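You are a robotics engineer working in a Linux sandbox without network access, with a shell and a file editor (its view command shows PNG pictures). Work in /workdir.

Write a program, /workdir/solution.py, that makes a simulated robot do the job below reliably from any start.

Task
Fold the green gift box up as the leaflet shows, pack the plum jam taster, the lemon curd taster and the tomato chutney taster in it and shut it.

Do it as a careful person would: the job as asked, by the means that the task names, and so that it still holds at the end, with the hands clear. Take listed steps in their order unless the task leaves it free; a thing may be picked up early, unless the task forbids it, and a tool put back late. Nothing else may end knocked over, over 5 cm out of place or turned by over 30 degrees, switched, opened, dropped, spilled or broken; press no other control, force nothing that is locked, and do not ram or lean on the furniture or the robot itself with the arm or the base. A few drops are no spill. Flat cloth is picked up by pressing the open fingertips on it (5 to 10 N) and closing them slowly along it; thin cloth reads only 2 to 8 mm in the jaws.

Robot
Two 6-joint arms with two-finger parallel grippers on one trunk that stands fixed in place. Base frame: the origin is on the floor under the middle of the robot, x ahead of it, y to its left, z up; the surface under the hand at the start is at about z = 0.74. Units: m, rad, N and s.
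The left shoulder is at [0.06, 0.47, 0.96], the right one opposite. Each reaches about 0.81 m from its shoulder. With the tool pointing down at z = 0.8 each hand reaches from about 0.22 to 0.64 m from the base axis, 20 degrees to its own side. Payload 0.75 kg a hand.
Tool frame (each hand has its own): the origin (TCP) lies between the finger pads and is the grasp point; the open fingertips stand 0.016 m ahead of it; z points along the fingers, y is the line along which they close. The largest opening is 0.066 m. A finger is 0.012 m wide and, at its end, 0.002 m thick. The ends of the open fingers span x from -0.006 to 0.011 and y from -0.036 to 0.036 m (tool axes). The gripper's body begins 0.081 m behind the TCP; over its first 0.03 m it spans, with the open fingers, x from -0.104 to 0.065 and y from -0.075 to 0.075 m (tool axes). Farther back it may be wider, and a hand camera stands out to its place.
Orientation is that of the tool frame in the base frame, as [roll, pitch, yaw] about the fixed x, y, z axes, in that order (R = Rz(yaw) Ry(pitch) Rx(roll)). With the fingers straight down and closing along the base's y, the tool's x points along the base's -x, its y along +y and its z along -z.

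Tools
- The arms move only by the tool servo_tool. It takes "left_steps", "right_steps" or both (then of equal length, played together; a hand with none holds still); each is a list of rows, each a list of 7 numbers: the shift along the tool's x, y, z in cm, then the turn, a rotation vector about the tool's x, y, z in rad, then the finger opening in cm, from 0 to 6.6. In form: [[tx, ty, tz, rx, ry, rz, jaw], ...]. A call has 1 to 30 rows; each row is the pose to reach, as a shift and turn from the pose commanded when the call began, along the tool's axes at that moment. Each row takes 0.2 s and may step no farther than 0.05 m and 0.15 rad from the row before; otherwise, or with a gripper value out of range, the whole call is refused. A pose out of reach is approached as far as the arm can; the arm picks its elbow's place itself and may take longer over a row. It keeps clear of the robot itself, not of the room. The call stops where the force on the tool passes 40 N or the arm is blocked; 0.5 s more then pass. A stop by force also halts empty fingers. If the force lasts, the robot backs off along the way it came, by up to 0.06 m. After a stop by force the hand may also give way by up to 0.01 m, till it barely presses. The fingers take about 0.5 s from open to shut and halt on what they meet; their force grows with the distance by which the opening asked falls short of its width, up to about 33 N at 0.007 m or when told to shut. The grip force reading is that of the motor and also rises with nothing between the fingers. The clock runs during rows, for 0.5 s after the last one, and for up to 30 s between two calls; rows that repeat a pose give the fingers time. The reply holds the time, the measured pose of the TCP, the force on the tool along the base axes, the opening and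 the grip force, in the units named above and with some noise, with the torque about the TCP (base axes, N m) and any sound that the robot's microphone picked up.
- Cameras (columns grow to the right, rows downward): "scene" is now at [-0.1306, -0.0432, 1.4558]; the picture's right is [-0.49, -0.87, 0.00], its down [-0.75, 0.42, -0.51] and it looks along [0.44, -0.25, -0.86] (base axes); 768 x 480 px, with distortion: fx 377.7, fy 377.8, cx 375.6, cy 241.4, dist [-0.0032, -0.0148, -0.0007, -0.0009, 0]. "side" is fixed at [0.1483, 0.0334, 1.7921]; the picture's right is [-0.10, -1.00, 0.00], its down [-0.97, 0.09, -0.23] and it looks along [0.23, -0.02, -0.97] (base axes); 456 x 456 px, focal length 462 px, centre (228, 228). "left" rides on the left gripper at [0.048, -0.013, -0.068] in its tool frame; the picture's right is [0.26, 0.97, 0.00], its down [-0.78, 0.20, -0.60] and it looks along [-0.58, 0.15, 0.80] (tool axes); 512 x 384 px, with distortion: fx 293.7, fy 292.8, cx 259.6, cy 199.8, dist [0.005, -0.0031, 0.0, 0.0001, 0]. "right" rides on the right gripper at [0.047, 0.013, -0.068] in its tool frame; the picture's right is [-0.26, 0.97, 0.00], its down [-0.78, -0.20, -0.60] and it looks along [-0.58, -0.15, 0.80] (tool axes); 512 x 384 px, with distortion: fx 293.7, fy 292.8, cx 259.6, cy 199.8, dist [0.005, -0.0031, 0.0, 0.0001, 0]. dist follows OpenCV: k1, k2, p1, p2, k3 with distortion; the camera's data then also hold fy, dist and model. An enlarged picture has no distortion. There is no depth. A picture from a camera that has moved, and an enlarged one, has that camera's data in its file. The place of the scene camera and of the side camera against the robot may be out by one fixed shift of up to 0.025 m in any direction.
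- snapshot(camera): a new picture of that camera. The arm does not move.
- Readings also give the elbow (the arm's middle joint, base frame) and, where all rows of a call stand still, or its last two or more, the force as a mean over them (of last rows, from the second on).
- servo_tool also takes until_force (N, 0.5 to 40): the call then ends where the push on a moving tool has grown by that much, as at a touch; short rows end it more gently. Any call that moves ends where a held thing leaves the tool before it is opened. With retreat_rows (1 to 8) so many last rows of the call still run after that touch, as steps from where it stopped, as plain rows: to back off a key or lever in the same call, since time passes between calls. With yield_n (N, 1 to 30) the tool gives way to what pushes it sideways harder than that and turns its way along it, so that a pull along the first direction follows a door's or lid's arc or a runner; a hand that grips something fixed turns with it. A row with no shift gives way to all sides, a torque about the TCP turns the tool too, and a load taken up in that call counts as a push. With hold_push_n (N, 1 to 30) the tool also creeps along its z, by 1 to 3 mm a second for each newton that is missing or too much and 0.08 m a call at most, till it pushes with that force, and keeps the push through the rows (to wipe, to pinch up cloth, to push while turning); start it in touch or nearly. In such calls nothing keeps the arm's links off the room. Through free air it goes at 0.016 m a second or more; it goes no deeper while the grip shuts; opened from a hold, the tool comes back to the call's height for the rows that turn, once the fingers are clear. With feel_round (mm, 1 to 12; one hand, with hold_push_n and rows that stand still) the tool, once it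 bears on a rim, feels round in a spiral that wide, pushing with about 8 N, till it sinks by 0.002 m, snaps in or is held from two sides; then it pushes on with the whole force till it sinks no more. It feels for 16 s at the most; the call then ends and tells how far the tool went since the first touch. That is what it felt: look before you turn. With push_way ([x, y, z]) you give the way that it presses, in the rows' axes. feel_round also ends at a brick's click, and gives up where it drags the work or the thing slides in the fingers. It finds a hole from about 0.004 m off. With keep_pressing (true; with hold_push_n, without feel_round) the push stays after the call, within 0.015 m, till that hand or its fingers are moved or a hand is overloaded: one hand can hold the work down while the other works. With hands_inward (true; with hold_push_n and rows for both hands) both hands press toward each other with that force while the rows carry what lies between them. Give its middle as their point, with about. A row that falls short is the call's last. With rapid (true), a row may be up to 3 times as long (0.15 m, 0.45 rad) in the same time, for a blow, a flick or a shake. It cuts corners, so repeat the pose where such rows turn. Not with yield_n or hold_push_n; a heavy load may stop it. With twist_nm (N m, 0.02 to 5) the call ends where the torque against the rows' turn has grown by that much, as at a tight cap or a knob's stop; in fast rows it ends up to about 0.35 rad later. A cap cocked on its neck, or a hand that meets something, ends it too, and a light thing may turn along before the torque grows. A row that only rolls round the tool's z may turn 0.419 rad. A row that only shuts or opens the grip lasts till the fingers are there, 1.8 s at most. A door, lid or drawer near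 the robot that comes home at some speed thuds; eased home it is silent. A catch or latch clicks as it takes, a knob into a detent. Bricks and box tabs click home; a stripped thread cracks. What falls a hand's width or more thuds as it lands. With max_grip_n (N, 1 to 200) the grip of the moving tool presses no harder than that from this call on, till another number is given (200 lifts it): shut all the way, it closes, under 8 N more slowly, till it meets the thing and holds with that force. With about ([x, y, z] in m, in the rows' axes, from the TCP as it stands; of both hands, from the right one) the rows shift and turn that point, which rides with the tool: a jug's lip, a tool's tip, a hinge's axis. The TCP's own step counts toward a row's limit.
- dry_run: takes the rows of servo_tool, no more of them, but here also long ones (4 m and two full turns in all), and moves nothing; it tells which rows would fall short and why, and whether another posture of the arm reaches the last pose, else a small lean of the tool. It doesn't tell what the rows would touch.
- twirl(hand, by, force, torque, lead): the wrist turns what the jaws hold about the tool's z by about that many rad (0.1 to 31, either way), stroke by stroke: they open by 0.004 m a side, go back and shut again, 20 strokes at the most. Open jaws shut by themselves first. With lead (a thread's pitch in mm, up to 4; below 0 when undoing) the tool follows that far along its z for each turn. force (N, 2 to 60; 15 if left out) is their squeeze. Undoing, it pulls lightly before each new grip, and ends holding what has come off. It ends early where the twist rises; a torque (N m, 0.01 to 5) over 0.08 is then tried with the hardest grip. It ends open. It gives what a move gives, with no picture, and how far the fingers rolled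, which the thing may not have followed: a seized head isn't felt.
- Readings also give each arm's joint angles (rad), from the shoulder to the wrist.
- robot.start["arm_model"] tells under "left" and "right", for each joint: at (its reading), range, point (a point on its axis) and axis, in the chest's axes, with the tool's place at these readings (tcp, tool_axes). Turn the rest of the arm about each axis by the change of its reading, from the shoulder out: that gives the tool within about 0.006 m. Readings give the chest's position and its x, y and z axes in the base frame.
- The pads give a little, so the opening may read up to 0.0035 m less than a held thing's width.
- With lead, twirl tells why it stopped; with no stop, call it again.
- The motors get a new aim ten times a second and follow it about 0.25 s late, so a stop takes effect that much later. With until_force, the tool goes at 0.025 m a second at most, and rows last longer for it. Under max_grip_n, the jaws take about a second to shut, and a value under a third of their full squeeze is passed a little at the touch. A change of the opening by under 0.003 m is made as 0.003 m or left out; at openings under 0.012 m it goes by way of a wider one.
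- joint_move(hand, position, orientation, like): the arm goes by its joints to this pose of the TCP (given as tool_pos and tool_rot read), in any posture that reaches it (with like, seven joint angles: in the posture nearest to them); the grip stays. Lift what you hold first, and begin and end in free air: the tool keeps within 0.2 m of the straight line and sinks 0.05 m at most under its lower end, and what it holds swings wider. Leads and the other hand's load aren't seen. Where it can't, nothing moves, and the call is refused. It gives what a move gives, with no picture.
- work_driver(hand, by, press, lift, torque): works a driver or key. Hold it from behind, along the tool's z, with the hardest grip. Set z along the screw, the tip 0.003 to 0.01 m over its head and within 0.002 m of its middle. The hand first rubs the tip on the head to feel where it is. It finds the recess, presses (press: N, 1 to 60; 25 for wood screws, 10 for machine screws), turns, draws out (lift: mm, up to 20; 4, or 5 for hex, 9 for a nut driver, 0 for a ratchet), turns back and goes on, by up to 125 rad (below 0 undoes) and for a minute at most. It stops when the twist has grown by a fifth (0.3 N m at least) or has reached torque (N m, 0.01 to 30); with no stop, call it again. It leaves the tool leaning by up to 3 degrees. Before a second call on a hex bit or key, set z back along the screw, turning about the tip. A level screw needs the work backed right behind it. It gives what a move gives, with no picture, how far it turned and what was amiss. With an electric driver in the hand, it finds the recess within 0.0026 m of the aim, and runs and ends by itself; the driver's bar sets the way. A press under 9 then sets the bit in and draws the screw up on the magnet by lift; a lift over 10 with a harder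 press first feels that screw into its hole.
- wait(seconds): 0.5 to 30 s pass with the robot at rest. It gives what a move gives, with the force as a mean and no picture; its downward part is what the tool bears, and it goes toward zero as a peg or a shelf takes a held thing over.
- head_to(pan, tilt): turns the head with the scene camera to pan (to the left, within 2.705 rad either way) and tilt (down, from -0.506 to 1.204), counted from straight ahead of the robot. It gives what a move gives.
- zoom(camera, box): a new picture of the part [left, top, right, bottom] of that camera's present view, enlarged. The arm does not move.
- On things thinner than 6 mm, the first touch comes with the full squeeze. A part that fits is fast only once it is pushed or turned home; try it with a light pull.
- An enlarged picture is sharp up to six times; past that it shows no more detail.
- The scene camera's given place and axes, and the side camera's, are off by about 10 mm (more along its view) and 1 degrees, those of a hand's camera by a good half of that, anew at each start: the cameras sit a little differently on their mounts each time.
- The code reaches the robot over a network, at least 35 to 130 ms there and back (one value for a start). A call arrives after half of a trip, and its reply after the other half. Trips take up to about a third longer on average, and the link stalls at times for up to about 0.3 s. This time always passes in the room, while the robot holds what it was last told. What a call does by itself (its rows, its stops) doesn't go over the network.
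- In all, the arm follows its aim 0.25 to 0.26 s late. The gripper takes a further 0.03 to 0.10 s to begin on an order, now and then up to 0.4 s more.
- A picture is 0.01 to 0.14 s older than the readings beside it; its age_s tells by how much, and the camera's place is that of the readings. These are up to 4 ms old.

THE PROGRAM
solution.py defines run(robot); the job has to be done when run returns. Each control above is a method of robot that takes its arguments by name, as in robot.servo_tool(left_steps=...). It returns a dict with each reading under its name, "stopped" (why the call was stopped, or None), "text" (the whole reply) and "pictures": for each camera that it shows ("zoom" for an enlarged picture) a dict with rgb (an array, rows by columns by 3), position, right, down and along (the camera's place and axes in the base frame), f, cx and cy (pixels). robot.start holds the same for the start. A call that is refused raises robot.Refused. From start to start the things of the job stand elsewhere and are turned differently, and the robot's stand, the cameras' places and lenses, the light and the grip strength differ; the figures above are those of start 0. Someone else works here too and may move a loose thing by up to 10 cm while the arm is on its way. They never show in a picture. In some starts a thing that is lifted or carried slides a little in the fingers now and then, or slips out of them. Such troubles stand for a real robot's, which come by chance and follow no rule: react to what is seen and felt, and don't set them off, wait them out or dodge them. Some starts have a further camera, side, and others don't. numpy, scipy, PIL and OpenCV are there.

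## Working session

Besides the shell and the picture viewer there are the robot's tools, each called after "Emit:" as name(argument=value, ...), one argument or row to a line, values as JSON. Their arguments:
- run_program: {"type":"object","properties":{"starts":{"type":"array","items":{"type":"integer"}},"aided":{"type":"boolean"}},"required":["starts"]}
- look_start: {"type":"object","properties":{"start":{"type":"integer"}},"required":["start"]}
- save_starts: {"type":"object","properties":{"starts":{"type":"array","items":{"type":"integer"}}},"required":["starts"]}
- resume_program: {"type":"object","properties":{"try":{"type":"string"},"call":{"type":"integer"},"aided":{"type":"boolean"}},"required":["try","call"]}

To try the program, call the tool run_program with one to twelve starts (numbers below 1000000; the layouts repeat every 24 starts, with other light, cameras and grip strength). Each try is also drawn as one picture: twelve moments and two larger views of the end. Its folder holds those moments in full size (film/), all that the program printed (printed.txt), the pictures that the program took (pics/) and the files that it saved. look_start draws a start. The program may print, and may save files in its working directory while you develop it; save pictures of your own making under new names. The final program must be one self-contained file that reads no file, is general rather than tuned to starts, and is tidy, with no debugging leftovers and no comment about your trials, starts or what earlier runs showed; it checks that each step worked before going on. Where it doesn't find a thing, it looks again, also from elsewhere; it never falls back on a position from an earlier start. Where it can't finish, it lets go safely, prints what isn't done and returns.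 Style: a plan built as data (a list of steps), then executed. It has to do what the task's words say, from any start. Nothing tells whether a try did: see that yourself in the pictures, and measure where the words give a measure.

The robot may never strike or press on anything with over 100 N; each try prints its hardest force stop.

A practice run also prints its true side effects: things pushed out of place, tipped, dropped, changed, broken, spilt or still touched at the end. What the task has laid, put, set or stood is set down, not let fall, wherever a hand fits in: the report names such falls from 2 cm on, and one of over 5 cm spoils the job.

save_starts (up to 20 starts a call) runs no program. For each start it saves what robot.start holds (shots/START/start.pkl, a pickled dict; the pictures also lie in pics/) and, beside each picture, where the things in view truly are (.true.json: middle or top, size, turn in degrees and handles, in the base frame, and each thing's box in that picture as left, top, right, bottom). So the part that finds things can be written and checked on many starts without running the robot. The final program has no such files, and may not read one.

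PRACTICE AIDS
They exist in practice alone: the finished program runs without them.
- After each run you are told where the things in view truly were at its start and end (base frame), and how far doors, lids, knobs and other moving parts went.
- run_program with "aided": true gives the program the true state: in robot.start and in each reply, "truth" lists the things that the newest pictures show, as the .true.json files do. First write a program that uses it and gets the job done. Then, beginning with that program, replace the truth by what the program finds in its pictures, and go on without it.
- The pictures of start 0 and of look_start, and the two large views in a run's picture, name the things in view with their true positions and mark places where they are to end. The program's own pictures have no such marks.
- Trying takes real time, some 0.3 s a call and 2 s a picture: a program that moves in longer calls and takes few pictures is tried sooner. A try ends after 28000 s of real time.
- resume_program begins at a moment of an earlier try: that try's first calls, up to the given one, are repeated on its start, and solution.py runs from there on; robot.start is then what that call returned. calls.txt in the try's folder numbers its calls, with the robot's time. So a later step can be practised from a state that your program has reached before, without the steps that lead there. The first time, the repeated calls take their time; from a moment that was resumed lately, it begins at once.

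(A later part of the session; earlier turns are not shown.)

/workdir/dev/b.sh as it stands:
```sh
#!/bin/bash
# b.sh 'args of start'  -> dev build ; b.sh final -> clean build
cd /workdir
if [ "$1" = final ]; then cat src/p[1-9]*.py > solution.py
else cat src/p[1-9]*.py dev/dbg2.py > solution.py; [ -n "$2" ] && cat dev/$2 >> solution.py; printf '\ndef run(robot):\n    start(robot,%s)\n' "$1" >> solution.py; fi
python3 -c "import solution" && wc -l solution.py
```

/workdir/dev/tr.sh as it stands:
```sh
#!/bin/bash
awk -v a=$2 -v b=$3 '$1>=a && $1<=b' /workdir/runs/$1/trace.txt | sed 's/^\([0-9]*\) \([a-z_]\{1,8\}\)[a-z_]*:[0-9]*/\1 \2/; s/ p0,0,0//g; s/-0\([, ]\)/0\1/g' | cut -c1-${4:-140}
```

```bash
cd /workdir && cat dev/dbg2.py && cat dev/lg.sh dev/rt.sh && cat src/p9*.py && ls runs | tail -8
```

```text
def yaw_of(T):
    return np.degrees(np.arctan2(T[1, 0], T[0, 0]))




# ======================= dev layer
import pickle, sys, time, traceback
np.set_printoptions(linewidth=200, suppress=True, precision=1)
def short(n): return ''.join(w[0] for w in n.split()[3:])
NAMES={'fw':'front','bw':'back','l':'lid','tf':'flap'}
for _s in('left','right'): NAMES.update({_s[0]+'fe':_s+' front ear',_s[0]+'be':_s+' back ear',_s[0]+'ow':_s+' outer',_s[0]+'wt':_s+' top',_s[0]+'iw':_s+' inner',_s[0]+'lw':_s+' wing'})
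ABBR={v:k for k,v in NAMES.items()}
import builtins
QUIET=[False]
def print(*a,**k):
    if QUIET[0]:
        with open('log.txt','a') as f: builtins.print(*a,file=f,**k)
    else: builtins.print(*a,**k)
class Counted:
    def __init__(s,robot,n=0): s.__dict__.update(robot=robot,n=n,truth={},t=0,fresh=set())
    def __getattr__(s,k):
        v=getattr(s.robot,k)
        if k in('start','Refused'): return v
        def f(**kw):
            s.n+=1
            r=v(**kw); s.t=r.get('time',s.t)
            s.truth.update({t['name']:t for t in r.get('truth',[])}); s.fresh={t['name'] for t in r.get('truth',[])}
            if r.get('stopped'): print('  STOP',s.n,r['stopped'][11:].replace('the held thing left the tool; the commanded pose is now the measured one','slid')[:90])
            m=[l for l in r.get('text','').split('\n') if l.startswith('heard')]
            if m: print('  HEARD',s.n,m[0][7:60])
            return r
        return f
def true_box(c):
    b=c.truth.get('green gift box')
    return None if b is None else flat_pose(b['centre'][0]*1000,b['centre'][1]*1000,b['yaw']+90)
def true_angles(c): return {NAMES[short(n)]:t['now'] for n,t in c.truth.items() if 'now' in t and n in c.fresh and short(n) in NAMES}
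def true_jars(c): return {n[:-7]:np.array(t['centre'])*1000 for n,t in c.truth.items() if n.endswith(' taster') and 'goal' not in n}
class _P(pickle.Pickler):
    def persistent_id(s,o):
        if isinstance(o,Counted): return ('robot',)
        if isinstance(o,type) and globals().get(o.__name__) is o: return ('cls',o.__name__)
        if id(o) in _SHARED: return ('shared',_SHARED[id(o)])
        return None
_SHARED={}
def share(plan):
    for i,st in enumerate(plan):
        for a in('station','hold'):
            if getattr(st,a) is not None: _SHARED.setdefault(id(getattr(st,a)),(st.text,a))
def save(job,text):
    c=job.rig.robot; keep=job.blank_views
    if len(job.blanks)>1: job.blank_views=[]
    with open(f'ck{c.n}.pkl','wb') as f: _P(f).dump((job,text))
    job.blank_views=keep
def load(path,n,robot,plan):
    c=Counted(robot,n)
    class U_(pickle.Unpickler):
        def persistent_load(s,p):
            if p[0]=='shared': return getattr([st for st in plan if st.text==p[1][0]][0],p[1][1])
            return c if p[0]=='robot' else globals()[p[1]]
    job,text=U_(open(f'/workdir/runs/{path}/ck{n}.pkl','rb')).load()
    if robot is not None and 'left_tool_pos' in robot.start: job.rig.note(robot.start)
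    return job,text
_fit=Sighting.fit
def _fit2(self,box,doubtful):
    out=_fit(self,box,doubtful); _fit2.all.append((self,box,list(doubtful),out)); return out
_fit2.all=[]; Sighting.fit=_fit2
_survey=Job.survey
def _survey2(job,likely=None,*a):
    c=job.rig.robot; n0=c.n; doubtful=list(likely or ()); _fit2.all=[]
    try: _survey(job,likely,*a)
    finally:
        sg,guess,dbt,(box,sup)=([f for f in _fit2.all if np.allclose(f[3][0].pose,job.box.pose)] or _fit2.all)[-1]; T=true_box(c); ta=true_angles(c); v=sg.view; box=job.box
        if T is not None:
            e=(inv(T)@box.pose)[:2,3]; ey=(yaw_of(box.pose)-yaw_of(T)+180)%360-180
            bad={k:a for k,a in ta.items() if k in doubtful or abs(a-box.angles[k])>8}|{k:np.nan for k in doubtful if k not in ta}
            line=f"  s{c.n} {np.round(box.pose[:2,3]).astype(int)} {yaw_of(box.pose):.0f} err{np.round(e).astype(int)}{ey:.0f} q{sup:.2f} "+' '.join(f'{ABBR[k]}={box.angles[k]:.0f}/{a:.0f}' for k,a in bad.items())+(f" tilt{c.truth['green gift box']['tilt']}" if c.truth['green gift box']['tilt']>1 else '')
            if c.n-n0>1 or bad or norm(e)>3 or abs(ey)>1.5 or sup<0.55: print(line)
        with open(f'sv{c.n}.pkl','wb') as f: pickle.dump(dict(rgb=v.rgb,pose=v.pose,focal=v.focal,centre=v.centre,guess=(guess.pose,guess.angles),fit=(box.pose,box.angles),doubtful=dbt,T=T,true=ta,balls=job.rig.balls(),support=sup),f)
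Job.survey=_survey2
_perform=Step.perform
STOP_AT=None
class Halt(BaseException): pass
def _perform2(step,job):
    c=job.rig.robot
    save(job,step.text)
    if step.text==STOP_AT: raise Halt()
    print(f'#{c.n} t{c.t:.0f} {step.text}'+(f' (try {step.failures+1})' if step.failures else ''))
    try: _perform(step,job)
    except (Failed,c.Refused) as e:
        print('  FAILED',c.n,[f'{t.name}:{t.lineno}' for t in traceback.extract_tb(e.__traceback__)][2:])
        raise
    if step.action is pack_jar or step.action is calibrate_on_blank:
        tj=true_jars(c); print('  jars',{k[0]:np.round(v[:2]-tj[k][:2]).astype(int).tolist() if k in tj else None for k,v in job.jars.items()},{k[0]:np.round(carry(inv(true_box(c)),tj[k])).astype(int).tolist() for k in job.packed if k in tj})
Step.perform=_perform2
_cal=calibrate
def calibrate(arms,views,blanks):
    se,B=_cal(arms,views,blanks); T=true_box(_C[0])
    print('  cal',[len(v.rim[0]) for v in views[-1]],*(() if T is None else ((inv(T)@B)[:3,3],round(yaw_of(B)-yaw_of(T),1))))
    return se,B
_choose=Station.choose
def _choose2(st,job):
    T=_choose(st,job); d=T[:2,3]-st.places[0][:2,3]; t=yaw_of(T)-yaw_of(st.places[0])
    if norm(d)>1 or abs(t)>1: print('  station shift',d,round(t))
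    return T
Station.choose=_choose2
_C=[None]
def start(robot,resume=None,stop=None,attempts=4):
    global STOP_AT
    QUIET[0]=True; STOP_AT=stop; plan=make_plan(); share(plan)
    if resume:
        t0=float(re.search(r'time: ([\d.]+)',robot.start['text'])[1]) if 'time' not in robot.start else robot.start['time']
        when=lambda r: [float(l.split()[1]) for l in open(f'/workdir/runs/{r[0]}/calls.txt') if l.split()[0]==str(r[1])][0]
        plan0=plan; pick=min(resume,key=lambda r: abs(when(r)-t0)); STOP_AT=pick[2] if len(pick)>2 else stop
        job,text=load(*pick[:2],robot,plan); k=[s.text for s in plan].index(text); plan=[Step('-',lambda job:0)]+plan[k:]
    else: job=Job(Counted(robot))
    _C[0]=job.rig.robot; _J[0]=job
    try: undone=execute(job,plan,attempts)
    except Halt: print('halted',job.rig.robot.n); return job
    QUIET[0]=False; print('UNDONE' if undone else 'DONE',job.rig.robot.n,job.rig.robot.t,undone[0].text if undone else '')
    return job
_note=Rig.note; _last={}
def _note2(rig,reply):
    _note(rig,reply); c=rig.robot
    if not isinstance(c,Counted) or not QUIET[0] or _J[0] is None or _J[0].box is None: return reply
    fr=[f for f in traceback.extract_stack()[:-1] if f.name not in('send','command','relax','move','follow','play','place','firm','settle','swing','go_round','travel','approach','park','dwell','clear_view','fold_over')][-1]
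    B=_J[0].box.pose; R=B[:3,:3].T; T=true_box(c); I=lambda v: ','.join(f'{x:.0f}' for x in v)
    out=f'{c.n} {fr.name}:{fr.lineno}'
    for h,a in rig.arms.items():
        if np.abs(a.q-PARKED).max()<0.1: continue
        p=tip_of(inv(B)@a.goal); key=(h,'g')
        if key in _last and norm(_last[key]-tip_of(a.goal))<0.01 and _J[0].hold is not None and _J[0].hold.hand==h: out+=f' {h[0].upper()}|F{norm(a.force):.0f} m{I(R@rig.miss(h))}'
        else: out+=f' {h[0].upper()}[{I(p)}] m{",".join(f"{x:.1f}" for x in R@rig.miss(h))} p{I(R@a.push)} F{I(R@a.force)} w{a.width:.0f}'
        _last[key]=tip_of(a.goal)
    if T is not None:
        b=c.truth['green gift box']; out+=f" box{I(carry(inv(B),np.array(b['centre'])*1000))},{(yaw_of(T)-yaw_of(B)+180)%360-180:.0f}"+(f" t{b['tilt']}" if b['tilt'] else '')
    if fr.name in('pack_jar','carry_jar','set_jar_down','grasp_jar') or _J[0].packed:
        for n,t in c.truth.items():
            if n.endswith(' taster') and n in c.fresh:
                p=carry(inv(B if T is None else T),np.array(t['centre'])*1000)
                if norm(p-_last.get(n,0))>1.5 or t.get('tilt'): out+=f" {n[0]}[{I(p)}]"+(f"t{t['tilt']}" if t.get('tilt') else ''); _last[n]=p
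    for k,v in true_angles(c).items():
        if abs(v-_last.get(k,0))>STEP_: out+=f' {ABBR[k]}={v:.0f}'; _last[k]=v
    with open('trace.txt','a') as f: f.write(out+'\n')
    return reply
Rig.note=_note2
_J=[None]; STEP_=1.5
#!/bin/bash
# lg.sh run [from call] : compact log
f=/workdir/runs/$1/log.txt
awk -v from=${2:-0} '/^#/{n=substr($1,2)+0} n>=from' $f | grep -v '^  s[0-9]* .*q[0-9.]* $' | grep -v "FAILED [0-9]* \[\]" | sed 's/\/nan//g; s/ degrees//g; s/ crease stands at//g; s/^Could not [^:]*:/  ->/; s/^#\([0-9]*\) t[0-9]* /#\1 /; s/^  s\([0-9]*\) \[[^]]*\] [-0-9]* /  s\1 /; s/ the / /g' | cut -c1-130
#!/bin/bash
dev/lg.sh $1 | grep -E "HEARD|->|^#|STOP.*[^d]$"; dev/tr.sh $1 $2 2000 200 | grep roll_sid | grep -E "[rl]wt|[rl]iw" | sed 's/ [LR]|F[0-9]* m[-0-9,]*//; s/roll_sid //; s/ [rl][bf]e=[0-9]*//g; s/ box[-0-9,]*//; s/ p[-0-9,]* / /' | head -${3:-16}


# ---------------------------------------------------------------- the plan

class Step:
    """An action, with where the box stands and how it is held for it. It is done when the creases in gives
    together fall short of their usual angles by less than slack, and check, if there is one, agrees."""

    def __init__(self, text, action, arguments=(), station=None, hold=None, gives=None, slack=12, check=None):
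        self.text, self.action, self.arguments = text, action, arguments
        self.station, self.hold = station, hold
        self.gives, self.slack, self.check = gives or {}, slack, check
        self.failures = 0

    def has_result(self, job):
        short = sum(usual - job.box.angles[name] for name, usual in self.gives.items())
        return short < self.slack and (self.check is None or self.check(job, *self.arguments[:1]))

    def perform(self, job):
        job.attempt = self.failures
        if self.station:
            self.station.bring(job)
            job.take_hold(self.hold)
        self.action(job, *self.arguments)
        if self.gives:
            job.clear_view(self.gives)
            job.survey(self.gives)
        if not self.has_result(job):
            found = [f"the {name} crease stands at {job.box.angles[name]:.0f} degrees" for name in self.gives]
            raise Failed(", ".join(found) or "it is not where it should be")


def ear_step(hand, wall, station, hold):
    return Step(f"fold the {hand} {wall} ear in", fold_ear, (hand, wall), station, hold, {f"{hand} {wall} ear": 88}, 14)


def side_wall_steps(hand, station, hold, rolling_station, rolling_hold):
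    outer, top, inner = (f"{hand} {part}" for part in ("outer", "top", "inner"))
    return [
        Step(f"lift the rim of the {hand} side wall", lift_rim, (hand, side_edge(SIDE[hand]), 60, 3), station, hold,
             {inner: 8, top: 8, outer: 0}, 8),
        Step(f"raise the {hand} side wall", raise_side_wall, (hand,), station, hold, {outer: 48}, 18),
        Step(f"roll the {hand} side wall in", roll_side_wall, (hand,), rolling_station, rolling_hold,
             {outer: 90, top: 90, inner: 90}, 40, is_locked),
    ]


def pack_step(name, place, tilt, station):
    return Step(f"pack the {name}", pack_jar, (name, place, tilt), station, check=is_packed)


def make_plan():
    for_back = Station(340, 225, 0, ahead=range(-80, 1, 8))
    for_front = Station(380, 222, -2)
    for_right_ears = Station(365, 222, -9, ahead=range(-20, 31, 10), turns=range(-12, 9, 4), ways=[
        sum(ear_way("right", "front").values(), []), sum(ear_way("right", "back").values(), []),
        [side_edge(RIGHT).at_rim(0, 7), side_edge(RIGHT).behind(62)],
        for_hand("right", on_side_wall, [(0, 20, 14, 42, 0, 0, gap) for gap in (24, 0)])])
    for_sides = Station(335, 120, 0)
    for_jars = Station(345, 105, 40)
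    for_lid = Station(340, 100, 0)
    back_pin = Pin("right", (12, -50), 42, 52, 60)
    front_pin = Pin("right", (28, -70), 48, 84, 16)
    left_pin = Pin("left", (-5, 30), 25, 90, 40)
    inner_pin = Pin("right", (-10, -25), 18, 70, 6, roll=165, height=190)
    right_grip = FrontHold("right")
    return [
        Step("find the blank", find_box),
        Step("calibrate the arms on the blank", calibrate_on_blank),
        Step("slide the blank into place and calibrate there", calibrate_on_blank, (), for_back),
        Step("lift the left back ear", lift_rim, ("left", Edge((85, 90), V, 51.5, 1), 46, 1), for_back, back_pin,
             {"left back ear": 19, "back": 0}, 10),
        Step("raise the back wall", raise_back_wall, (), for_back, back_pin, {"back": 73}, 9),
        Step("lift the left front ear", lift_rim, ("left", Edge((-85, 90), V, 51.5, 1), 46, 1), for_front, front_pin,
             {"left front ear": 19, "front": 0}, 10),
        Step("lift the front wall", lift_front_wall, (), for_front, front_pin, {"front": 52, "left front ear": 8}, 28),
        Step("raise the front wall", raise_front_wall, (), for_front, front_pin, {"front": 87}, 13),
        ear_step("left", "front", for_front, front_pin),
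        ear_step("left", "back", for_front, front_pin),
        ear_step("right", "front", for_right_ears, left_pin),
        ear_step("right", "back", for_right_ears, left_pin),
        *side_wall_steps("right", for_right_ears, left_pin, for_sides, LidHold()),
        *side_wall_steps("left", for_sides, inner_pin, for_sides, inner_pin),
        pack_step("plum jam", (24, 0), 27, for_jars),
        pack_step("lemon curd", (-15, 31), 17, for_jars),
        pack_step("tomato chutney", (-15, -31), 17, for_jars),
        Step("fold the flap", fold_flap, (), for_lid, right_grip, {"flap": 78}, 10),
        Step("fold the left wing", fold_wing, ("left",), for_lid, right_grip, {"left wing": 98}),
        Step("fold the right wing", fold_wing, ("right",), for_lid, FrontHold("left"), {"right wing": 98}),
        Step("shut the lid", shut_lid, (), for_lid, TopHold(), {"lid": 90}, 15),
        Step("press the lid home", press_lid, (), for_lid, check=is_home),
    ]


def recover(job, plan, index):
    """After a failed step: clear the hands, see how things stand and give the step to go on with."""
    job.back_off()
    if plan[index].station is None:
        return index
    before, step = plan[index - 1:index + 1]
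    job.survey({name: job.box.angles[name] for name in before.gives} | step.gives, -100)
    if not before.has_result(job):
        return index - 1
    return index + bool(step.gives and step.has_result(job))


def execute(job, plan, attempts=4):
    """Do the steps in turn, each till it has worked; gives those that are left undone."""
    index, troubles = 0, (Failed, job.rig.robot.Refused)
    while index < len(plan) and plan[index].failures < attempts:
        try:
            plan[index].perform(job)
            index += 1
        except troubles as trouble:
            print(f"Could not {plan[index].text}: {trouble}.")
            plan[index].failures += 1
            try:
                index = recover(job, plan, index)
            except troubles as further:
                print(f"Could not recover: {further}.")
    return plan[index:]


def run(robot):
    undone = execute(Job(robot), make_plan())
    print("Not done: " + "; ".join(step.text for step in undone) if undone else "The box is packed and shut.")
116_start145
117_start145
118_start145
119_start145
120_start145
121_start145
122_start145
123_start169
```

```bash
cd /workdir && cat src/p8_steps.py
```

```text
# ---------------------------------------------------------------- folding

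def for_hand(hand, make, rows):
    """Aims made for the left side from rows of arguments, on this hand's side."""
    return [mirrored(make(*row), SIDE[hand]) for row in rows]


def feel_table(job, hand, edge):
    """The height beside a rim at which the fingertip just clears the table."""
    job.place(hand, [edge.at_rim(0, 7, 6)])
    before = np.inf
    for level in (-2, -4.5, -7, -9.5):
        job.play(hand, [edge.at_rim(0, 7, level)], 2)
        height = level + job.rig.miss(hand)[2]
        if before - height < 0.8:
            return height + 0.8
        before = height
    raise Failed("the finger does not find the table")


def lift_rim(job, hand, edge, top, seconds):
    """Lift a flat panel's rim by friction till it stays off the table, then get under it and bend it up to top."""
    def seat(force):
        job.place(hand, [edge.at_rim(0, 6, level + 3)])
        job.play(hand, [edge.at_rim(0, 5, level)] + [edge.at_rim(0, 0, level, f) for f in (1, force / 2, force)], 1.5)

    squeeze, lift = ((5, 21), (6.5, 24), (5, 27), (8, 24))[job.attempt % 4]
    job.approach(hand, [edge.at_rim(0, 7, 120), edge.at_rim(0), edge.behind(14), edge.behind(top)])
    level = feel_table(job, hand, edge)
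    seat(squeeze)
    job.play(hand, [edge.at_rim(angle, 0, level, squeeze) for angle in (3, lift)], 0.9, ease=0.008)
    job.dwell(5)
    job.play(hand, [edge.at_rim(12, 0, level, squeeze / 2), edge.at_rim(8, 2, level), edge.at_rim(6, 6, level)],
             2, ease=0.004)
    seat(4)
    job.play(hand, [edge.at_rim(4, 0, level - 1, 4), edge.behind(14, squeeze=4), edge.behind(20, squeeze=3)],
             1.5, ease=0.008)
    job.play(hand, [edge.behind(angle, squeeze=2) for angle in np.linspace(26, top, 5)], 5)
    job.dwell(seconds)
    off = edge.behind(top / 3, 14)
    job.play(hand, [edge.behind(top - 10), edge.behind(top / 2, 4), off, drawn_back(off, 0, 70)], 8)


def by_the_ear(wall, slants):
    """Aims that bring a finger under a flat wall's lifted ear, and aims that then pinch the ear and raise the wall."""
    beside = fork(wall, 0, -66, slants[0], -33, 60)
    way_in = [drawn_back(beside, 0, 60), drawn_back(beside, 0, 12), drawn_back(beside, -2, 2)]
    lift = [fork(wall, 0, depth, slants[0], -33, 60) for depth in (-58, -7)] + [fork(wall, 10, -7, slants[1], -35, 20)]
    lift += [fork(wall, 24, -7, slants[2], -31, 0)] * 3
    return way_in, lift + [fork(wall, angle, -7, 17, lean, 0) for angle, lean in ((45, -15), (62, 0), (80, 4), (95, 4))]


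def raise_back_wall(job):
    """Lift the back wall by its ear, take it in the jaws and bend it well past upright."""
    def at(*row):
        return fork("back", *row)

    angle = job.box.angles["back"]
    over = [at(a, 20, 17, lean, 0, down) for a, lean, down in (
        (78, 4, 12), (95, 5, 12), (108, 5, 11), (120, 6, 10), (131 + 4 * min(job.attempt, 2), 6, 9))]
    if angle < 50:
        way_in, lift = by_the_ear("back", (0, 4, 12))
        slide = [at(74, -7, 17, 4, 0), at(70, -7, 17, 4, 24), at(70, -7, 17, 4, 24), at(70, 20, 17, 4, 24)]
    else:
        beside = at(angle - 4, -70, 17, 0, 40)
        way_in, lift, slide = [drawn_back(beside, 0, 90), beside], [], [at(angle - 4, 20, 17, 0, 40)]
    job.approach("left", way_in + lift + slide + over)
    job.place("left", way_in[1:])
    if lift:
        job.play("left", lift, 6)
        job.dwell(2)
    job.play("left", slide + [at(74, 20, 17, 4, 0)] * 4 + over[:1], 7)
    job.expect(job.box.changed(angles={"back": 78}))
    job.release()
    job.firm("left", over[1:], limit=5, ways=LEVEL)
    job.dwell()
    job.play("left", [at(110, 20, 17, 5, 0, 8), at(90, 20, 17, 4, 0, 4), at(80, 20, 17, 3, 0)], 8)
    beside = at(72, -70, 18, 0, 30)
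    job.play("left", [at(72, 20, 17, 0, 30)] * 2 + [beside, drawn_back(beside, 0, 90)], 12)


def lift_front_wall(job):
    """Lift the front wall by its ear till it stays half way up."""
    way_in, lift = by_the_ear("front", (-15, -10, 2))
    beside = fork("front", 58, -70, 17, -8, 40)
    way_out = [fork("front", 62, -7, 17, 0, 0)] + [fork("front", 58, -7, 17, -4, 40)] * 2 + [
        beside, drawn_back(beside, 0, 90)]
    job.approach("left", way_in + lift + way_out)
    job.place("left", way_in[1:])
    job.play("left", lift, 6)
    job.dwell(2)
    job.play("left", way_out, 10)


def raise_front_wall(job):
    """Push the front wall over from behind, far enough for it to spring back upright."""
    edge, angle = Edge((-56.5, -30), -U, 64, -1), job.box.angles["front"]
    behind = edge.behind(angle - 6, 12)
    job.approach("left", [drawn_back(behind, 0, 90), behind, edge.behind(149)])
    job.place("left", [drawn_back(behind, 0, 90), behind], 15)
    job.play("left", [edge.behind(angle), edge.behind(max(angle, 75))], 5)
    job.firm("left", [edge.behind(a) for a in (95, 115, 135, 142, 149)], limit=10)
    job.dwell()
    off = edge.behind(76, 6)
    job.play("left", [edge.behind(a) for a in (125, 105, 85)] + [off, drawn_back(off, 0, 90)], 10)


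def fold_over(job, hand, angle, way):
    """Bend an ear or a wing square with the outer finger, then pinch it flat against its panel so that it stays."""
    job.approach(hand, sum(way.values(), []))
    if angle < 50:
        job.place(hand, way["first"][:1])
        job.play(hand, way["first"][1:], 10)
        job.firm(hand, way["bend"])
        job.dwell(2)
    job.place(hand, way["again"], 15)
    job.firm(hand, way["over"])
    job.dwell()
    job.play(hand, way["out"], 12)


def ear_way(hand, wall):
    stands, depth = (76, -16) if wall == "back" else (82, -19)

    def aims(*rows):
        return for_hand(hand, lambda more, *rest: at_ear(wall, stands + more, *rest), rows)

    first, out = aims((0, 70, 44, 22, True), (0, 42, 44, 22, True)), aims((8, depth, 44, 8), (4, 62, 44, 12))
    return dict(above=[drawn_back(first[0], 10, 110)], first=first,
                bend=aims((0, 39, 77, -11, True), (0, 32, 89, -23, True), (0, 20, 100, -34, True),
                          (0, 5, 105, -39, True), (0, -10, 104, -38, True)),
                again=aims((0, 60, 104, -38, True), (2, 58, 24, 20)),
                over=aims((2, 20, 24, 20), (3, 2, 28, 20), (5, depth, 26, 14), (8, depth, 12, 1.5)),
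                out=out + [drawn_back(out[-1], 10, 110)])


def fold_ear(job, hand, wall):
    fold_over(job, hand, job.box.angles[f"{hand} {wall} ear"], ear_way(hand, wall))


def fold_wing(job, hand):
    def aims(*rows):
        return for_hand(hand, lambda *row: at_wing(job.box.angles, *row), rows)

    first = aims((75, 44, 22), (46, 44, 22))
    fold_over(job, hand, job.box.angles[f"{hand} wing"], dict(
        above=[drawn_back(first[0], 20)], first=first,
        bend=aims((44, 79, -13), (38, 94, -28), (24, 106, -40), (6, 110, -44), (-12, 108, -42)),
        again=aims((65, 108, -42), (62, 24, 20)),
        over=aims((24, 24, 20), (2, 28, 20), (-24, 26, 14), (-24, 7.5, 1.5)),
        out=aims((-24, 62, 4), (62, 62, 4))))


def side_wall_angles(job, hand):
    """The outer wall's angle, how far the inner wall is rolled against it, and how far it will be under a finger."""
    angles = job.box.angles
    rolled = angles[f"{hand} top"] + angles[f"{hand} inner"]
    return angles[f"{hand} outer"], rolled, np.clip(1.4 * rolled + 11, 28, 70)


def raise_side_wall(job, hand):
    """Lift a side wall from under its rim till it stays half way up."""
    def aims(*rows):
        return for_hand(hand, lambda *row: on_side_wall(*row[:4], 0, *row[4:]), rows)

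    _, rolled, bent = side_wall_angles(job, hand)
    rolled = np.clip(rolled, 18, 45)
    first = aims((0, rolled, 14, 42, 0, 24), (0, rolled, 14, 42, 0))
    up = aims((12, (rolled + bent) / 2, 17, 45, 0), (30, bent, 20, 45, 10), (52, bent, 21, 45, 35),
              (72, bent, 21, 45, 55), (85, bent, 21, 45, 58))
    back = aims((60, rolled + 10, 20, 45, 40), (45, rolled, 18, 45, 30, 12))
    job.approach(hand, [drawn_back(first[0], 20, 70)] + first + up)
    job.place(hand, first[:1])
    job.play(hand, first[1:], 6)
    job.firm(hand, up)
    job.dwell()
    job.play(hand, back + [drawn_back(back[-1], 20, 60)], 10)


def is_locked(job, hand):
    return hand in job.locked


def roll_side_wall(job, hand):
    """Roll a side wall in over the ears, pinch its tabs across the floor and work them down into their slots.
    The finger starts close to the inner crease, so that the stiffer top crease takes its share of the bend."""
    def aims(*rows):
        return for_hand(hand, lambda *row: on_side_wall(*row[:4], 33, *row[4:]), rows)

    def at(*row, **options):
        return at_side_wall(SIDE[hand], *row, **options)

    (outer, rolled, bent), clicks = side_wall_angles(job, hand), job.rig.clicks
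    first = aims((min(outer - 3, 80), min(rolled, 45), 26, 45, 30, 14))
    over = aims(*[row for row in ((58, bent - 12, 30, 45, 35), (76, bent - 12, 54, 45, 40),
                                  (90, bent - 6, 56, 45, 40, 0, 3)) if row[0] > outer],
                (90, 72, 56, 42, 40, 0, 7), (90, 92, 54, 35, 27, 0, 7), (90, 115, 48, 25, None, 0, 6))
    if rolled > 75:
        first = aims((88, 92, 44, 35, 32, 60))
        over = aims((90, 92, 44, 35, None, 0, 5), (90, 115, 40, 25, None, 0, 5))
    roll = over + aims((90, 138, 34, 14, None, 0, 3), (90, 142, 10, 4), (90, 152, 9, 0))
    if hand not in job.locked:
        job.approach(hand, [drawn_back(first[0], 20, 60)] + first + roll)
        job.place(hand, first)
        for aim in roll:
            job.firm(hand, [aim])
            if norm(job.rig.miss(hand)) > 14:
                raise Failed("the wall does not roll in")
        for _ in range(3):
            for width, jaw in ((28, 28), (22, 20), (16, 10), (11, 3)):
                job.play(hand, [at(18, jaw, middle=95 - width / 2)] * 3, 4)
            job.rig.limit_grip(hand, 6)
            job.dwell(1)
            for height, force in ((16, 4), (13, 8), (10, 12)):
                job.play(hand, [at(height, 3, force)], 2)
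            job.play(hand, [at(10, 3)] + [at(10, 20)] * 2)
            job.rig.limit_grip(hand, 200)
            if job.rig.clicks > clicks:
                job.lock(hand)
                break
        job.play(hand, [at(13, 28)] * 2)
    else:
        job.approach(hand, [at(150, 28), at(13, 28)])
        job.place(hand, [at(150, 28)])
    job.place(hand, [at(80, 28), at(80, 4, middle=88)], 15)
    job.play(hand, [at(72, 4, force, 88) for force in (8, 16, 24)], 3)
    job.dwell(2)
    job.play(hand, [at(72, 4, middle=88), at(85, 4), drawn_back(at(85, 4), 60)], 15)
    if job.rig.clicks > clicks:
        job.lock(hand)


def fold_flap(job):
    """Take the flap in the jaws and bend it well past square."""
    start, peak = job.box.angles["flap"], 135 + 6 * min(job.attempt, 2)
    rest = 0.62 * peak - 6

    def at(angle, jaw):
        return at_flap(job.box.angles, angle, jaw)

    turn = [at(angle, 0) for angle in np.linspace(start, peak, 6)[1:]]
    job.approach("left", [drawn_back(at(start, 30), 50), at(start, 30)] + turn)
    job.place("left", [drawn_back(at(start, 30), 35)])
    job.play("left", [at(start, 30)], 12)
    job.play("left", [at(start, 0)] * 4)
    job.firm("left", turn, 9, 4)
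    job.dwell()
    job.play("left", [at(peak - 25, 0), at(rest, 0)], 9)
    job.play("left", [at(rest, 24)] * 3 + [drawn_back(at(rest, 24), 60)], 15)


def shut_lid(job):
    """Bring the lid down by its corner, keeping the flap bent in so that it passes inside the front wall."""
    first = with_jaw(over_corner(0, 77, -24), 56)
    way = [over_corner(*row) for row in ((15, 84, -18), (30, 97, -3), (42, 109, 8), (52, 112, 15), (60, 112, 21),
                                         (66, 110, 24), (69, 104, 22, 0, 60), (80, 97, 12, 0, 66), (89, 90, 5, 0, 66))]
    job.approach("left", [drawn_back(first, 10, 50), first] + way)
    job.place("left", [drawn_back(first, 10, 15)])
    job.play("left", [first], 10)
    job.firm("left", way, 6, 4)
    job.dwell()
    job.play("left", [way[-1], drawn_back(way[-1], 0, 10), drawn_back(way[-1], 0, 80)], 8)
    job.expect(job.box.changed(angles={"flap": 88}))


def press_lid(job):
    """Press the lid level with the walls and ease off slowly."""
    job.approach("left", [on_lid(110), on_lid()])
    job.confirm()
    job.place("left", [on_lid(110), on_lid(35)])
    job.play("left", [on_lid(), on_lid(0, 10 + 2 * job.attempt)], 3)
    job.dwell()
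    job.play("left", [on_lid(), on_lid(12)], 1.5)
    job.play("left", [on_lid(110)], 12)
    job.clear_view()


def is_home(job):
    return lid_lies_flush(job.rig.look_at(job.box.points()), job.box)


# ---------------------------------------------------------------- packing

CARRY_HEIGHT = 82
LOOKOUTS = ((400, -150), (400, -350), (560, -350), (560, -150), (480, -20))


def is_packed(job, name):
    return name in job.packed


def grasp_azimuth(job, name, tilt, put):
    """The side from which the right hand can take a jar with most room and then go on to put."""
    arm, foot = job.rig.arms["right"], job.jars[name]
    others = [JAR_POINTS + other for key, other in job.jars.items() if key != name]
    things = cKDTree(np.vstack([job.box.points(), *others]))
    radial, best = np.degrees(np.arctan2(*(foot - arm.points[0])[1::-1])), (-np.inf, None)
    for turn in sorted(range(-180, 90, 10), key=lambda turn: abs(turn + 30)):
        grasp = at_jar(foot, tilt, radial + turn, 58)
        above = drawn_back(grasp, 0, CARRY_HEIGHT)
        room = min(*room_for([grasp], things), 9)
        if room > best[0] + 0.5 and arm.posture([above.pose, grasp.pose, above.pose, put.pose]) is not None:
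            best = room, radial + turn
    if best[0] < -4:
        raise Failed(f"the right hand can't get at the {name}")
    return best[1]


def seek_jar(job, name):
    """Look for a jar with the head's camera and, if that doesn't show it, with the right hand's."""
    job.find_jars()
    for spot in LOOKOUTS:
        if name in job.jars:
            return
        job.rig.travel("right", [hand_pose(np.array([spot[0] - 110, spot[1], TABLE + 230]), -UP, V)])
        foot = find_jar(job.rig.look("right"), name, np.subtract(spot, 160), np.add(spot, 160), JAR_FOOT)
        if foot is not None:
            job.jars[name] = foot
    if name not in job.jars:
        raise Failed(f"the {name} is not in sight")


def holds_jar(arm):
    return abs(arm.width - JAR_WIDTH + 2) < 3


def grasp_jar(job, name, take):
    """Come down on a jar under the eye of the hand's camera and shut the jaws on its lid."""
    rig = job.rig
    for height in (70, 35):
        rig.move({"right": [take(58, height)] * 2}, free=True)
        rig.settle(["right"])
        foot = find_jar(rig.look("right"), name, job.jars[name][:2] - 45, job.jars[name][:2] + 45, JAR_FOOT)
        if foot is None or (height < 50 and norm(foot - job.jars[name]) > 10):
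            raise Failed(f"the {name} is not under the hand")
        job.jars[name] = foot
    rig.move({"right": [take(58, 22), take(58, 0)]}, 12, free=True)
    rig.settle(["right"])
    rig.move({"right": [take(30, 0)] * 4})
    if not holds_jar(rig.arms["right"]):
        raise Failed(f"the {name} is not in the jaws")


def set_jar_down(rig, at):
    """Lower the held jar from above a place, let go and draw the hand up; at gives the aims there."""
    for height, pace in ((50, 15), (7, 10)):
        rig.move({"right": [at(30, height)]}, pace, free=True, holding=True)
        rig.settle(["right"])
    rig.move({"right": [at(30, -1.5)]}, 3, holding=True)
    rig.move({"right": [at(50, -1)] * 3})
    rig.move({"right": [at(50, 20)] + [drawn_back(at(50, 20), 20, 50)] * 3}, 12)


def carry_jar(job, name, place, tilt):
    """Bring a jar to its place, or back to where it stood if the way turns out to be barred."""
    rig, arm = job.rig, job.rig.arms["right"]

    def put(jaw, up):
        return job.placed(drawn_back(at_jar(np.array([*place, CARD]), tilt, 0, jaw), 0, up))

    def take(jaw, up):
        return drawn_back(at_jar(job.jars[name], tilt, azimuth, jaw), 0, up)

    azimuth = grasp_azimuth(job, name, tilt, put(30, CARRY_HEIGHT))
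    rig.travel("right", [aim.pose for aim in (take(58, 90), take(58, 0), take(58, 90),
                                              put(30, CARRY_HEIGHT), put(30, 0))])
    grasp_jar(job, name, take)
    try:
        rig.move({"right": [take(30, 20), take(30, CARRY_HEIGHT)]}, 15, holding=True)
        rig.move({"right": [put(30, CARRY_HEIGHT)]}, 25, holding=True)
        job.confirm()
        set_jar_down(rig, put)
    except Failed:
        if holds_jar(arm):
            up = drawn_back(Aim(arm.pose, 30), 0, take(30, CARRY_HEIGHT).pose[2, 3] - arm.pose[2, 3])
            rig.move({"right": [up, take(30, CARRY_HEIGHT)]}, 20, holding=True)
            set_jar_down(rig, take)
        raise


def pack_jar(job, name, place, tilt):
    """Stand a jar at a place on the box's floor; tilt keeps the hand clear of the lid."""
    def is_there(foot):
        return foot is not None and norm(foot - carry(job.box.pose, (*place, CARD))) < 9

    job.survey()
    seek_jar(job, name)
    foot = job.jars[name]
    if not is_there(foot):
        carry_jar(job, name, place, tilt)
        middle = job.box.pose[:2, 3]
        foot = find_jar(job.rig.look("right"), name, middle - 80, middle + 80, TABLE + CARD)
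    if is_there(foot):
        job.packed.add(name)
        del job.jars[name]
    job.clear_view()
```

```bash
cd /workdir && grep -n "class Station" -A48 src/*.py | head -90; dev/lg.sh 109_start169 | tail -30; grep -n "^43[0-3] " runs/109_start169/calls.txt
```

```text
src/p7_job.py:311:class Station:
src/p7_job.py-312-    """Where the box stands for a stage of the work. It may shift to the left, and ahead and round within play,
src/p7_job.py-313-    to keep the box clear of other things and to leave the right hand room on these ways."""
src/p7_job.py-314-
src/p7_job.py-315-    def __init__(self, x, y, yaw, ahead=(0,), turns=(0,), ways=()):
src/p7_job.py-316-        shifts = sorted(itertools.product(ahead, range(0, 49, 8), turns),
src/p7_job.py-317-                        key=lambda shift: norm(np.multiply(shift, (1, 1, 2))))
src/p7_job.py-318-        self.places, self.ways = [flat_pose(x + dx, y + dy, yaw + turn) for dx, dy, turn in shifts], ways
src/p7_job.py-319-        self.place = None
src/p7_job.py-320-
src/p7_job.py-321-    def choose(self, job):
src/p7_job.py-322-        things, best = cKDTree(job.things()), (-np.inf, self.places[0])
src/p7_job.py-323-        for place in self.places:
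src/p7_job.py-324-            ways = [[job.placed(aim, place) for aim in way] for way in self.ways]
src/p7_job.py-325-            room = min(things.query(Box(place, job.box.angles).points())[0].min(), 12,
src/p7_job.py-326-                       *(min(np.multiply(room_for(way, things), (1, 0.35)) + (4, 5)) for way in ways))
src/p7_job.py-327-            if room > best[0] + 1 and all(job.rig.arms["right"].posture([aim.pose for aim in way]) is not None
src/p7_job.py-328-                                          for way in ways):
src/p7_job.py-329-                best = room, place
src/p7_job.py-330-            if best[0] > 11:
src/p7_job.py-331-                break
src/p7_job.py-332-        return best[1]
src/p7_job.py-333-
src/p7_job.py-334-    def bring(self, job):
src/p7_job.py-335-        """Move the box here, unless its lid is in the way of the grip."""
src/p7_job.py-336-        if job.box.angles["lid"] > 30:
src/p7_job.py-337-            return
src/p7_job.py-338-        if job.station is not self:
src/p7_job.py-339-            job.let_box_go()
src/p7_job.py-340-            job.find_jars()
src/p7_job.py-341-            self.place = self.choose(job)
src/p7_job.py-342-        for slack in (4 if job.station is self else 1, 1, 1.5, 2):
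src/p7_job.py-343-            distance, turn = apart(job.box.pose, self.place)
src/p7_job.py-344-            if distance < 7 * slack and turn < 0.05 * slack:
src/p7_job.py-345-                job.station = self
src/p7_job.py-346-                return
src/p7_job.py-347-            job.let_box_go()
src/p7_job.py-348-            move_box(job, self.place)
src/p7_job.py-349-            job.clear_view()
src/p7_job.py-350-            job.survey()
src/p7_job.py-351-        raise Failed("the box won't go to its place")
src/p7_job.py-352-
src/p7_job.py-353-
src/p7_job.py-354-# ---------------------------------------------------------------- holding the box
src/p7_job.py-355-
src/p7_job.py-356-class Pin:
src/p7_job.py-357-    """Fingertips that press the box's floor onto the table."""
src/p7_job.py-358-
src/p7_job.py-359-    def __init__(self, hand, place, tilt, azimuth, jaw, roll=0, height=120):
  s171 err[10 -6]-1 q0.68 lbe=22/22 bw=0/0
#171 raise back wall
  s200 err[ 9 -4]-1 q0.63 lbe=19/6 bw=74/75
#200 lift left front ear
  s203 err[10 -4]-1 q0.62 lbe=14/6
  s213 err[10 -5]-1 q0.73 lbe=15/6
  s244 err[10 -6]-0 q0.74 fw=1/0 lfe=18
#244 lift front wall
  s257 err[ 9 -6]-1 q0.74 fw=51/50 lfe=13
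#257 raise front wall
  s281 err[ 9 -6]-1 q0.64 rfe=-1/-14 fw=88/88
#281 fold left front ear in
  s309 err[ 9 -6]-1 q0.68 rfe=-2/-14 lfe=95/95
#309 fold left back ear in
  s336 err[ 9 -6]-1 q0.61 rfe=-2/-14 lbe=95/94
#336 fold right front ear in
  s343 err[ 9 -6]-1 q0.57 rfe=-2/-14
  s354 err[11 -4]-0 q0.69 rfe=-2/-14
  s361 err[11 -4]-0 q0.72 rfe=-2/-14
  s392 err[10 -4]-0 q0.80 rfe=96/95
#392 fold right back ear in
  s432 err[10 -4]-1 q0.78 rbe=88/87
#432 lift rim of right side wall
  s456 err[11 -4]-1 q0.80 row=1/1 riw=-8 rwt=6
  -> right inner -8, right top 6, right outer 1.
  s459 err[10 -4]-1 q0.76 rbe=88 riw=-6 rwt=5 row=0
#459 lift rim of right side wall (try 2)
  s490 err[11 -4]-1 q0.81 row=0/-0 riw=-6 rwt=5
  -> right inner -6, right top 5, right outer 0.
  s493 err[10 -4]-1 q0.76 rbe=88 riw=-6 rwt=6 row=-0
430:430 677.1 s joint_move
431:431 680.3 s joint_move
432:432 680.4 s zoom
433:433 684.5 s joint_move
```

```bash
cd /workdir && sed -i 's/    k=\[s.text for s in plan\].index(text); plan=\[Step/    job.station.place=job.box.pose\n&/' dev/e65.py && cat dev/e65.py && dev/b.sh 'ck=("109_start169",432),attempts=4,first=1' e65.py
```

```text
def graft(robot, ck, stop="lift the rim of the left side wall", attempts=1,first=0):
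    global STOP_AT
    QUIET[0]=True; STOP_AT=stop; plan=make_plan(); share(plan)
    job,text=load(*ck,robot,plan); _C[0]=job.rig.robot; _J[0]=job
    job.station.place=job.box.pose
    k=[s.text for s in plan].index(text); plan=[Step('-',lambda job:0)]+plan[k:]
    plan[1].failures=first
    try: undone=execute(job,plan,attempts)
    except Halt: undone=None
    QUIET[0]=False; print('UNDONE' if undone else 'DONE',job.rig.robot.n,job.rig.robot.t)
start=graft
2346 solution.py
```

Emit:
resume_program(
  try="109_start169",
  call=432,
  aided=true,
)

```text
start 169: the program ran to its end; ended at 888 s after 132 calls; force stops 0; side effects: gift lid is still touched; picture: runs/124_start169/film.png
truly, at the start (base frame, m): green gift box middle [0.363, 0.147, 0.741], turned -58.0 degrees; plum jam taster middle [0.5, -0.157, 0.764], turned 157.0 degrees; green gift box inside top [0.367, 0.149, 0.743], turned -58.0 degrees; lemon curd taster middle [0.475, -0.215, 0.764], turned 157.0 degrees; tomato chutney taster middle [0.45, -0.273, 0.764], turned 157.0 degrees; taster tray middle [0.475, -0.215, 0.746], turned 157.0 degrees; green gift box front wall middle [0.288, 0.101, 0.741], turned to 0.0 degrees (shut 90.0, open 0.0); green gift box right front ear middle [0.349, 0.003, 0.741], turned to -0.0 degrees (shut 90.0, open 0.0); green gift box left front ear middle [0.228, 0.199, 0.741], turned to -0.0 degrees (shut 90.0, open 0.0); green gift box right inner wall middle [0.466, -0.021, 0.741], turned to 0.0 degrees (shut 90.0, open 0.0); green gift box right outer wall middle [0.429, 0.04, 0.741], turned to -0.0 degrees (shut 90.0, open 0.0); green gift box left outer wall middle [0.297, 0.255, 0.741], turned to -0.0 degrees (shut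 90.0, open 0.0); green gift box right wall top middle [0.448, 0.009, 0.741], turned to 0.0 degrees (shut 90.0, open 0.0); green gift box back wall middle [0.439, 0.194, 0.741], turned to -0.0 degrees (shut 90.0, open 0.0); green gift box left wall top middle [0.278, 0.285, 0.741], turned to 0.0 degrees (shut 90.0, open 0.0); green gift box right back ear middle [0.498, 0.095, 0.741], turned to 0.0 degrees (shut 90.0, open 0.0)
truly, at the end (base frame, m): green gift box middle [0.324, 0.127, 0.741], turned -90.0 degrees; plum jam taster middle [0.5, -0.157, 0.764], turned 157.0 degrees; green gift box inside top [0.328, 0.127, 0.743], turned -90.0 degrees; lemon curd taster middle [0.475, -0.215, 0.764], turned 157.0 degrees; tomato chutney taster middle [0.45, -0.273, 0.764], turned 157.0 degrees; green gift box left lid wing middle [0.383, 0.233, 0.862], turned to 1.2 degrees (shut 90.0, open 0.0); green gift box left back ear middle [0.356, 0.216, 0.773], turned to 93.1 degrees (shut 90.0, open 0.0); green gift box lid middle [0.384, 0.127, 0.861], turned to 0.2 degrees (shut 90.0, open 0.0); green gift box back wall middle [0.381, 0.127, 0.774], turned to 88.3 degrees (shut 90.0, open 0.0); green gift box left front ear middle [0.291, 0.215, 0.773], turned to 94.9 degrees (shut 90.0, open 0.0); green gift box left outer wall middle [0.324, 0.253, 0.742], turned to 0.3 degrees (shut 90.0, open 0.0); green gift box left wall top middle [0.324, 0.289, 0.742], turned to 0.8 degrees (shut 90.0, open 0.0); green gift box tuck flap middle [0.386, 0.127, 0.945], turned to -0.0 degrees (shut 90.0, open 0.0); green gift box front wall middle [0.266, 0.127, 0.774], turned to 88.0 degrees (shut 90.0, open 0.0); green gift box left inner wall middle [0.324, 0.324, 0.743],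 turned to 0.0 degrees (shut 90.0, open 0.0); green gift box right wall top middle [0.324, 0.037, 0.806], turned to 92.6 degrees (shut 90.0, open 0.0)
truly, parts that move: green gift box front wall turns from 90 (shut) to 0 (open) degrees: 0 at the start, 0 to 92.2 on the way, 88 at the end; green gift box right front ear turns from 90 (shut) to 0 (open) degrees: -0 at the start, -0 to 90.7 on the way, 89.5 at the end; green gift box left front ear turns from 90 (shut) to 0 (open) degrees: -0 at the start, -0 to 95 on the way, 94.9 at the end; green gift box right inner wall turns from 90 (shut) to 0 (open) degrees: 0 at the start, -0.2 to 99.2 on the way, 86.8 at the end; green gift box right outer wall turns from 90 (shut) to 0 (open) degrees: -0 at the start, -0 to 90.4 on the way, 89.6 at the end; green gift box left outer wall turns from 90 (shut) to 0 (open) degrees: -0 at the start, -0 to 0.3 on the way, 0.3 at the end; green gift box right wall top turns from 90 (shut) to 0 (open) degrees: 0 at the start, 0 to 99.9 on the way, 92.6 at the end; green gift box back wall turns from 90 (shut) to 0 (open) degrees: -0 at the start, -0 to 88.3 on the way, 88.3 at the end
DONE 564 887.7
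```

```bash
cd /workdir && dev/lg.sh 124_start169; dev/b.sh final; awk 'length>120' solution.py | wc -l; grep -nE "truth|open\(|pickle|/workdir" solution.py; python3 -m pyflakes solution.py 2>/dev/null | head
```

```text
#432 -
#432 lift rim of right side wall (try 2)
  s455 err[10 -5]-1 q0.77 row=1/0 riw=4 rwt=7
#455 raise right side wall
  s470 err[10 -3]-1 q0.75 row=46/45
#470 roll right side wall in
  s490 err[ 9 -4]-1 q0.71 fw=79/87
  s498 err[ 9 -4]-0 q0.73 fw=78/87
  STOP 533 row 2 (right hand): slid
  STOP 542 row 3 (right hand): slid
  HEARD 542 click, click
  s564 err[ 9 -4]-1 q0.69 rwt=90/93 row=90 riw=90
2181 solution.py
0
```

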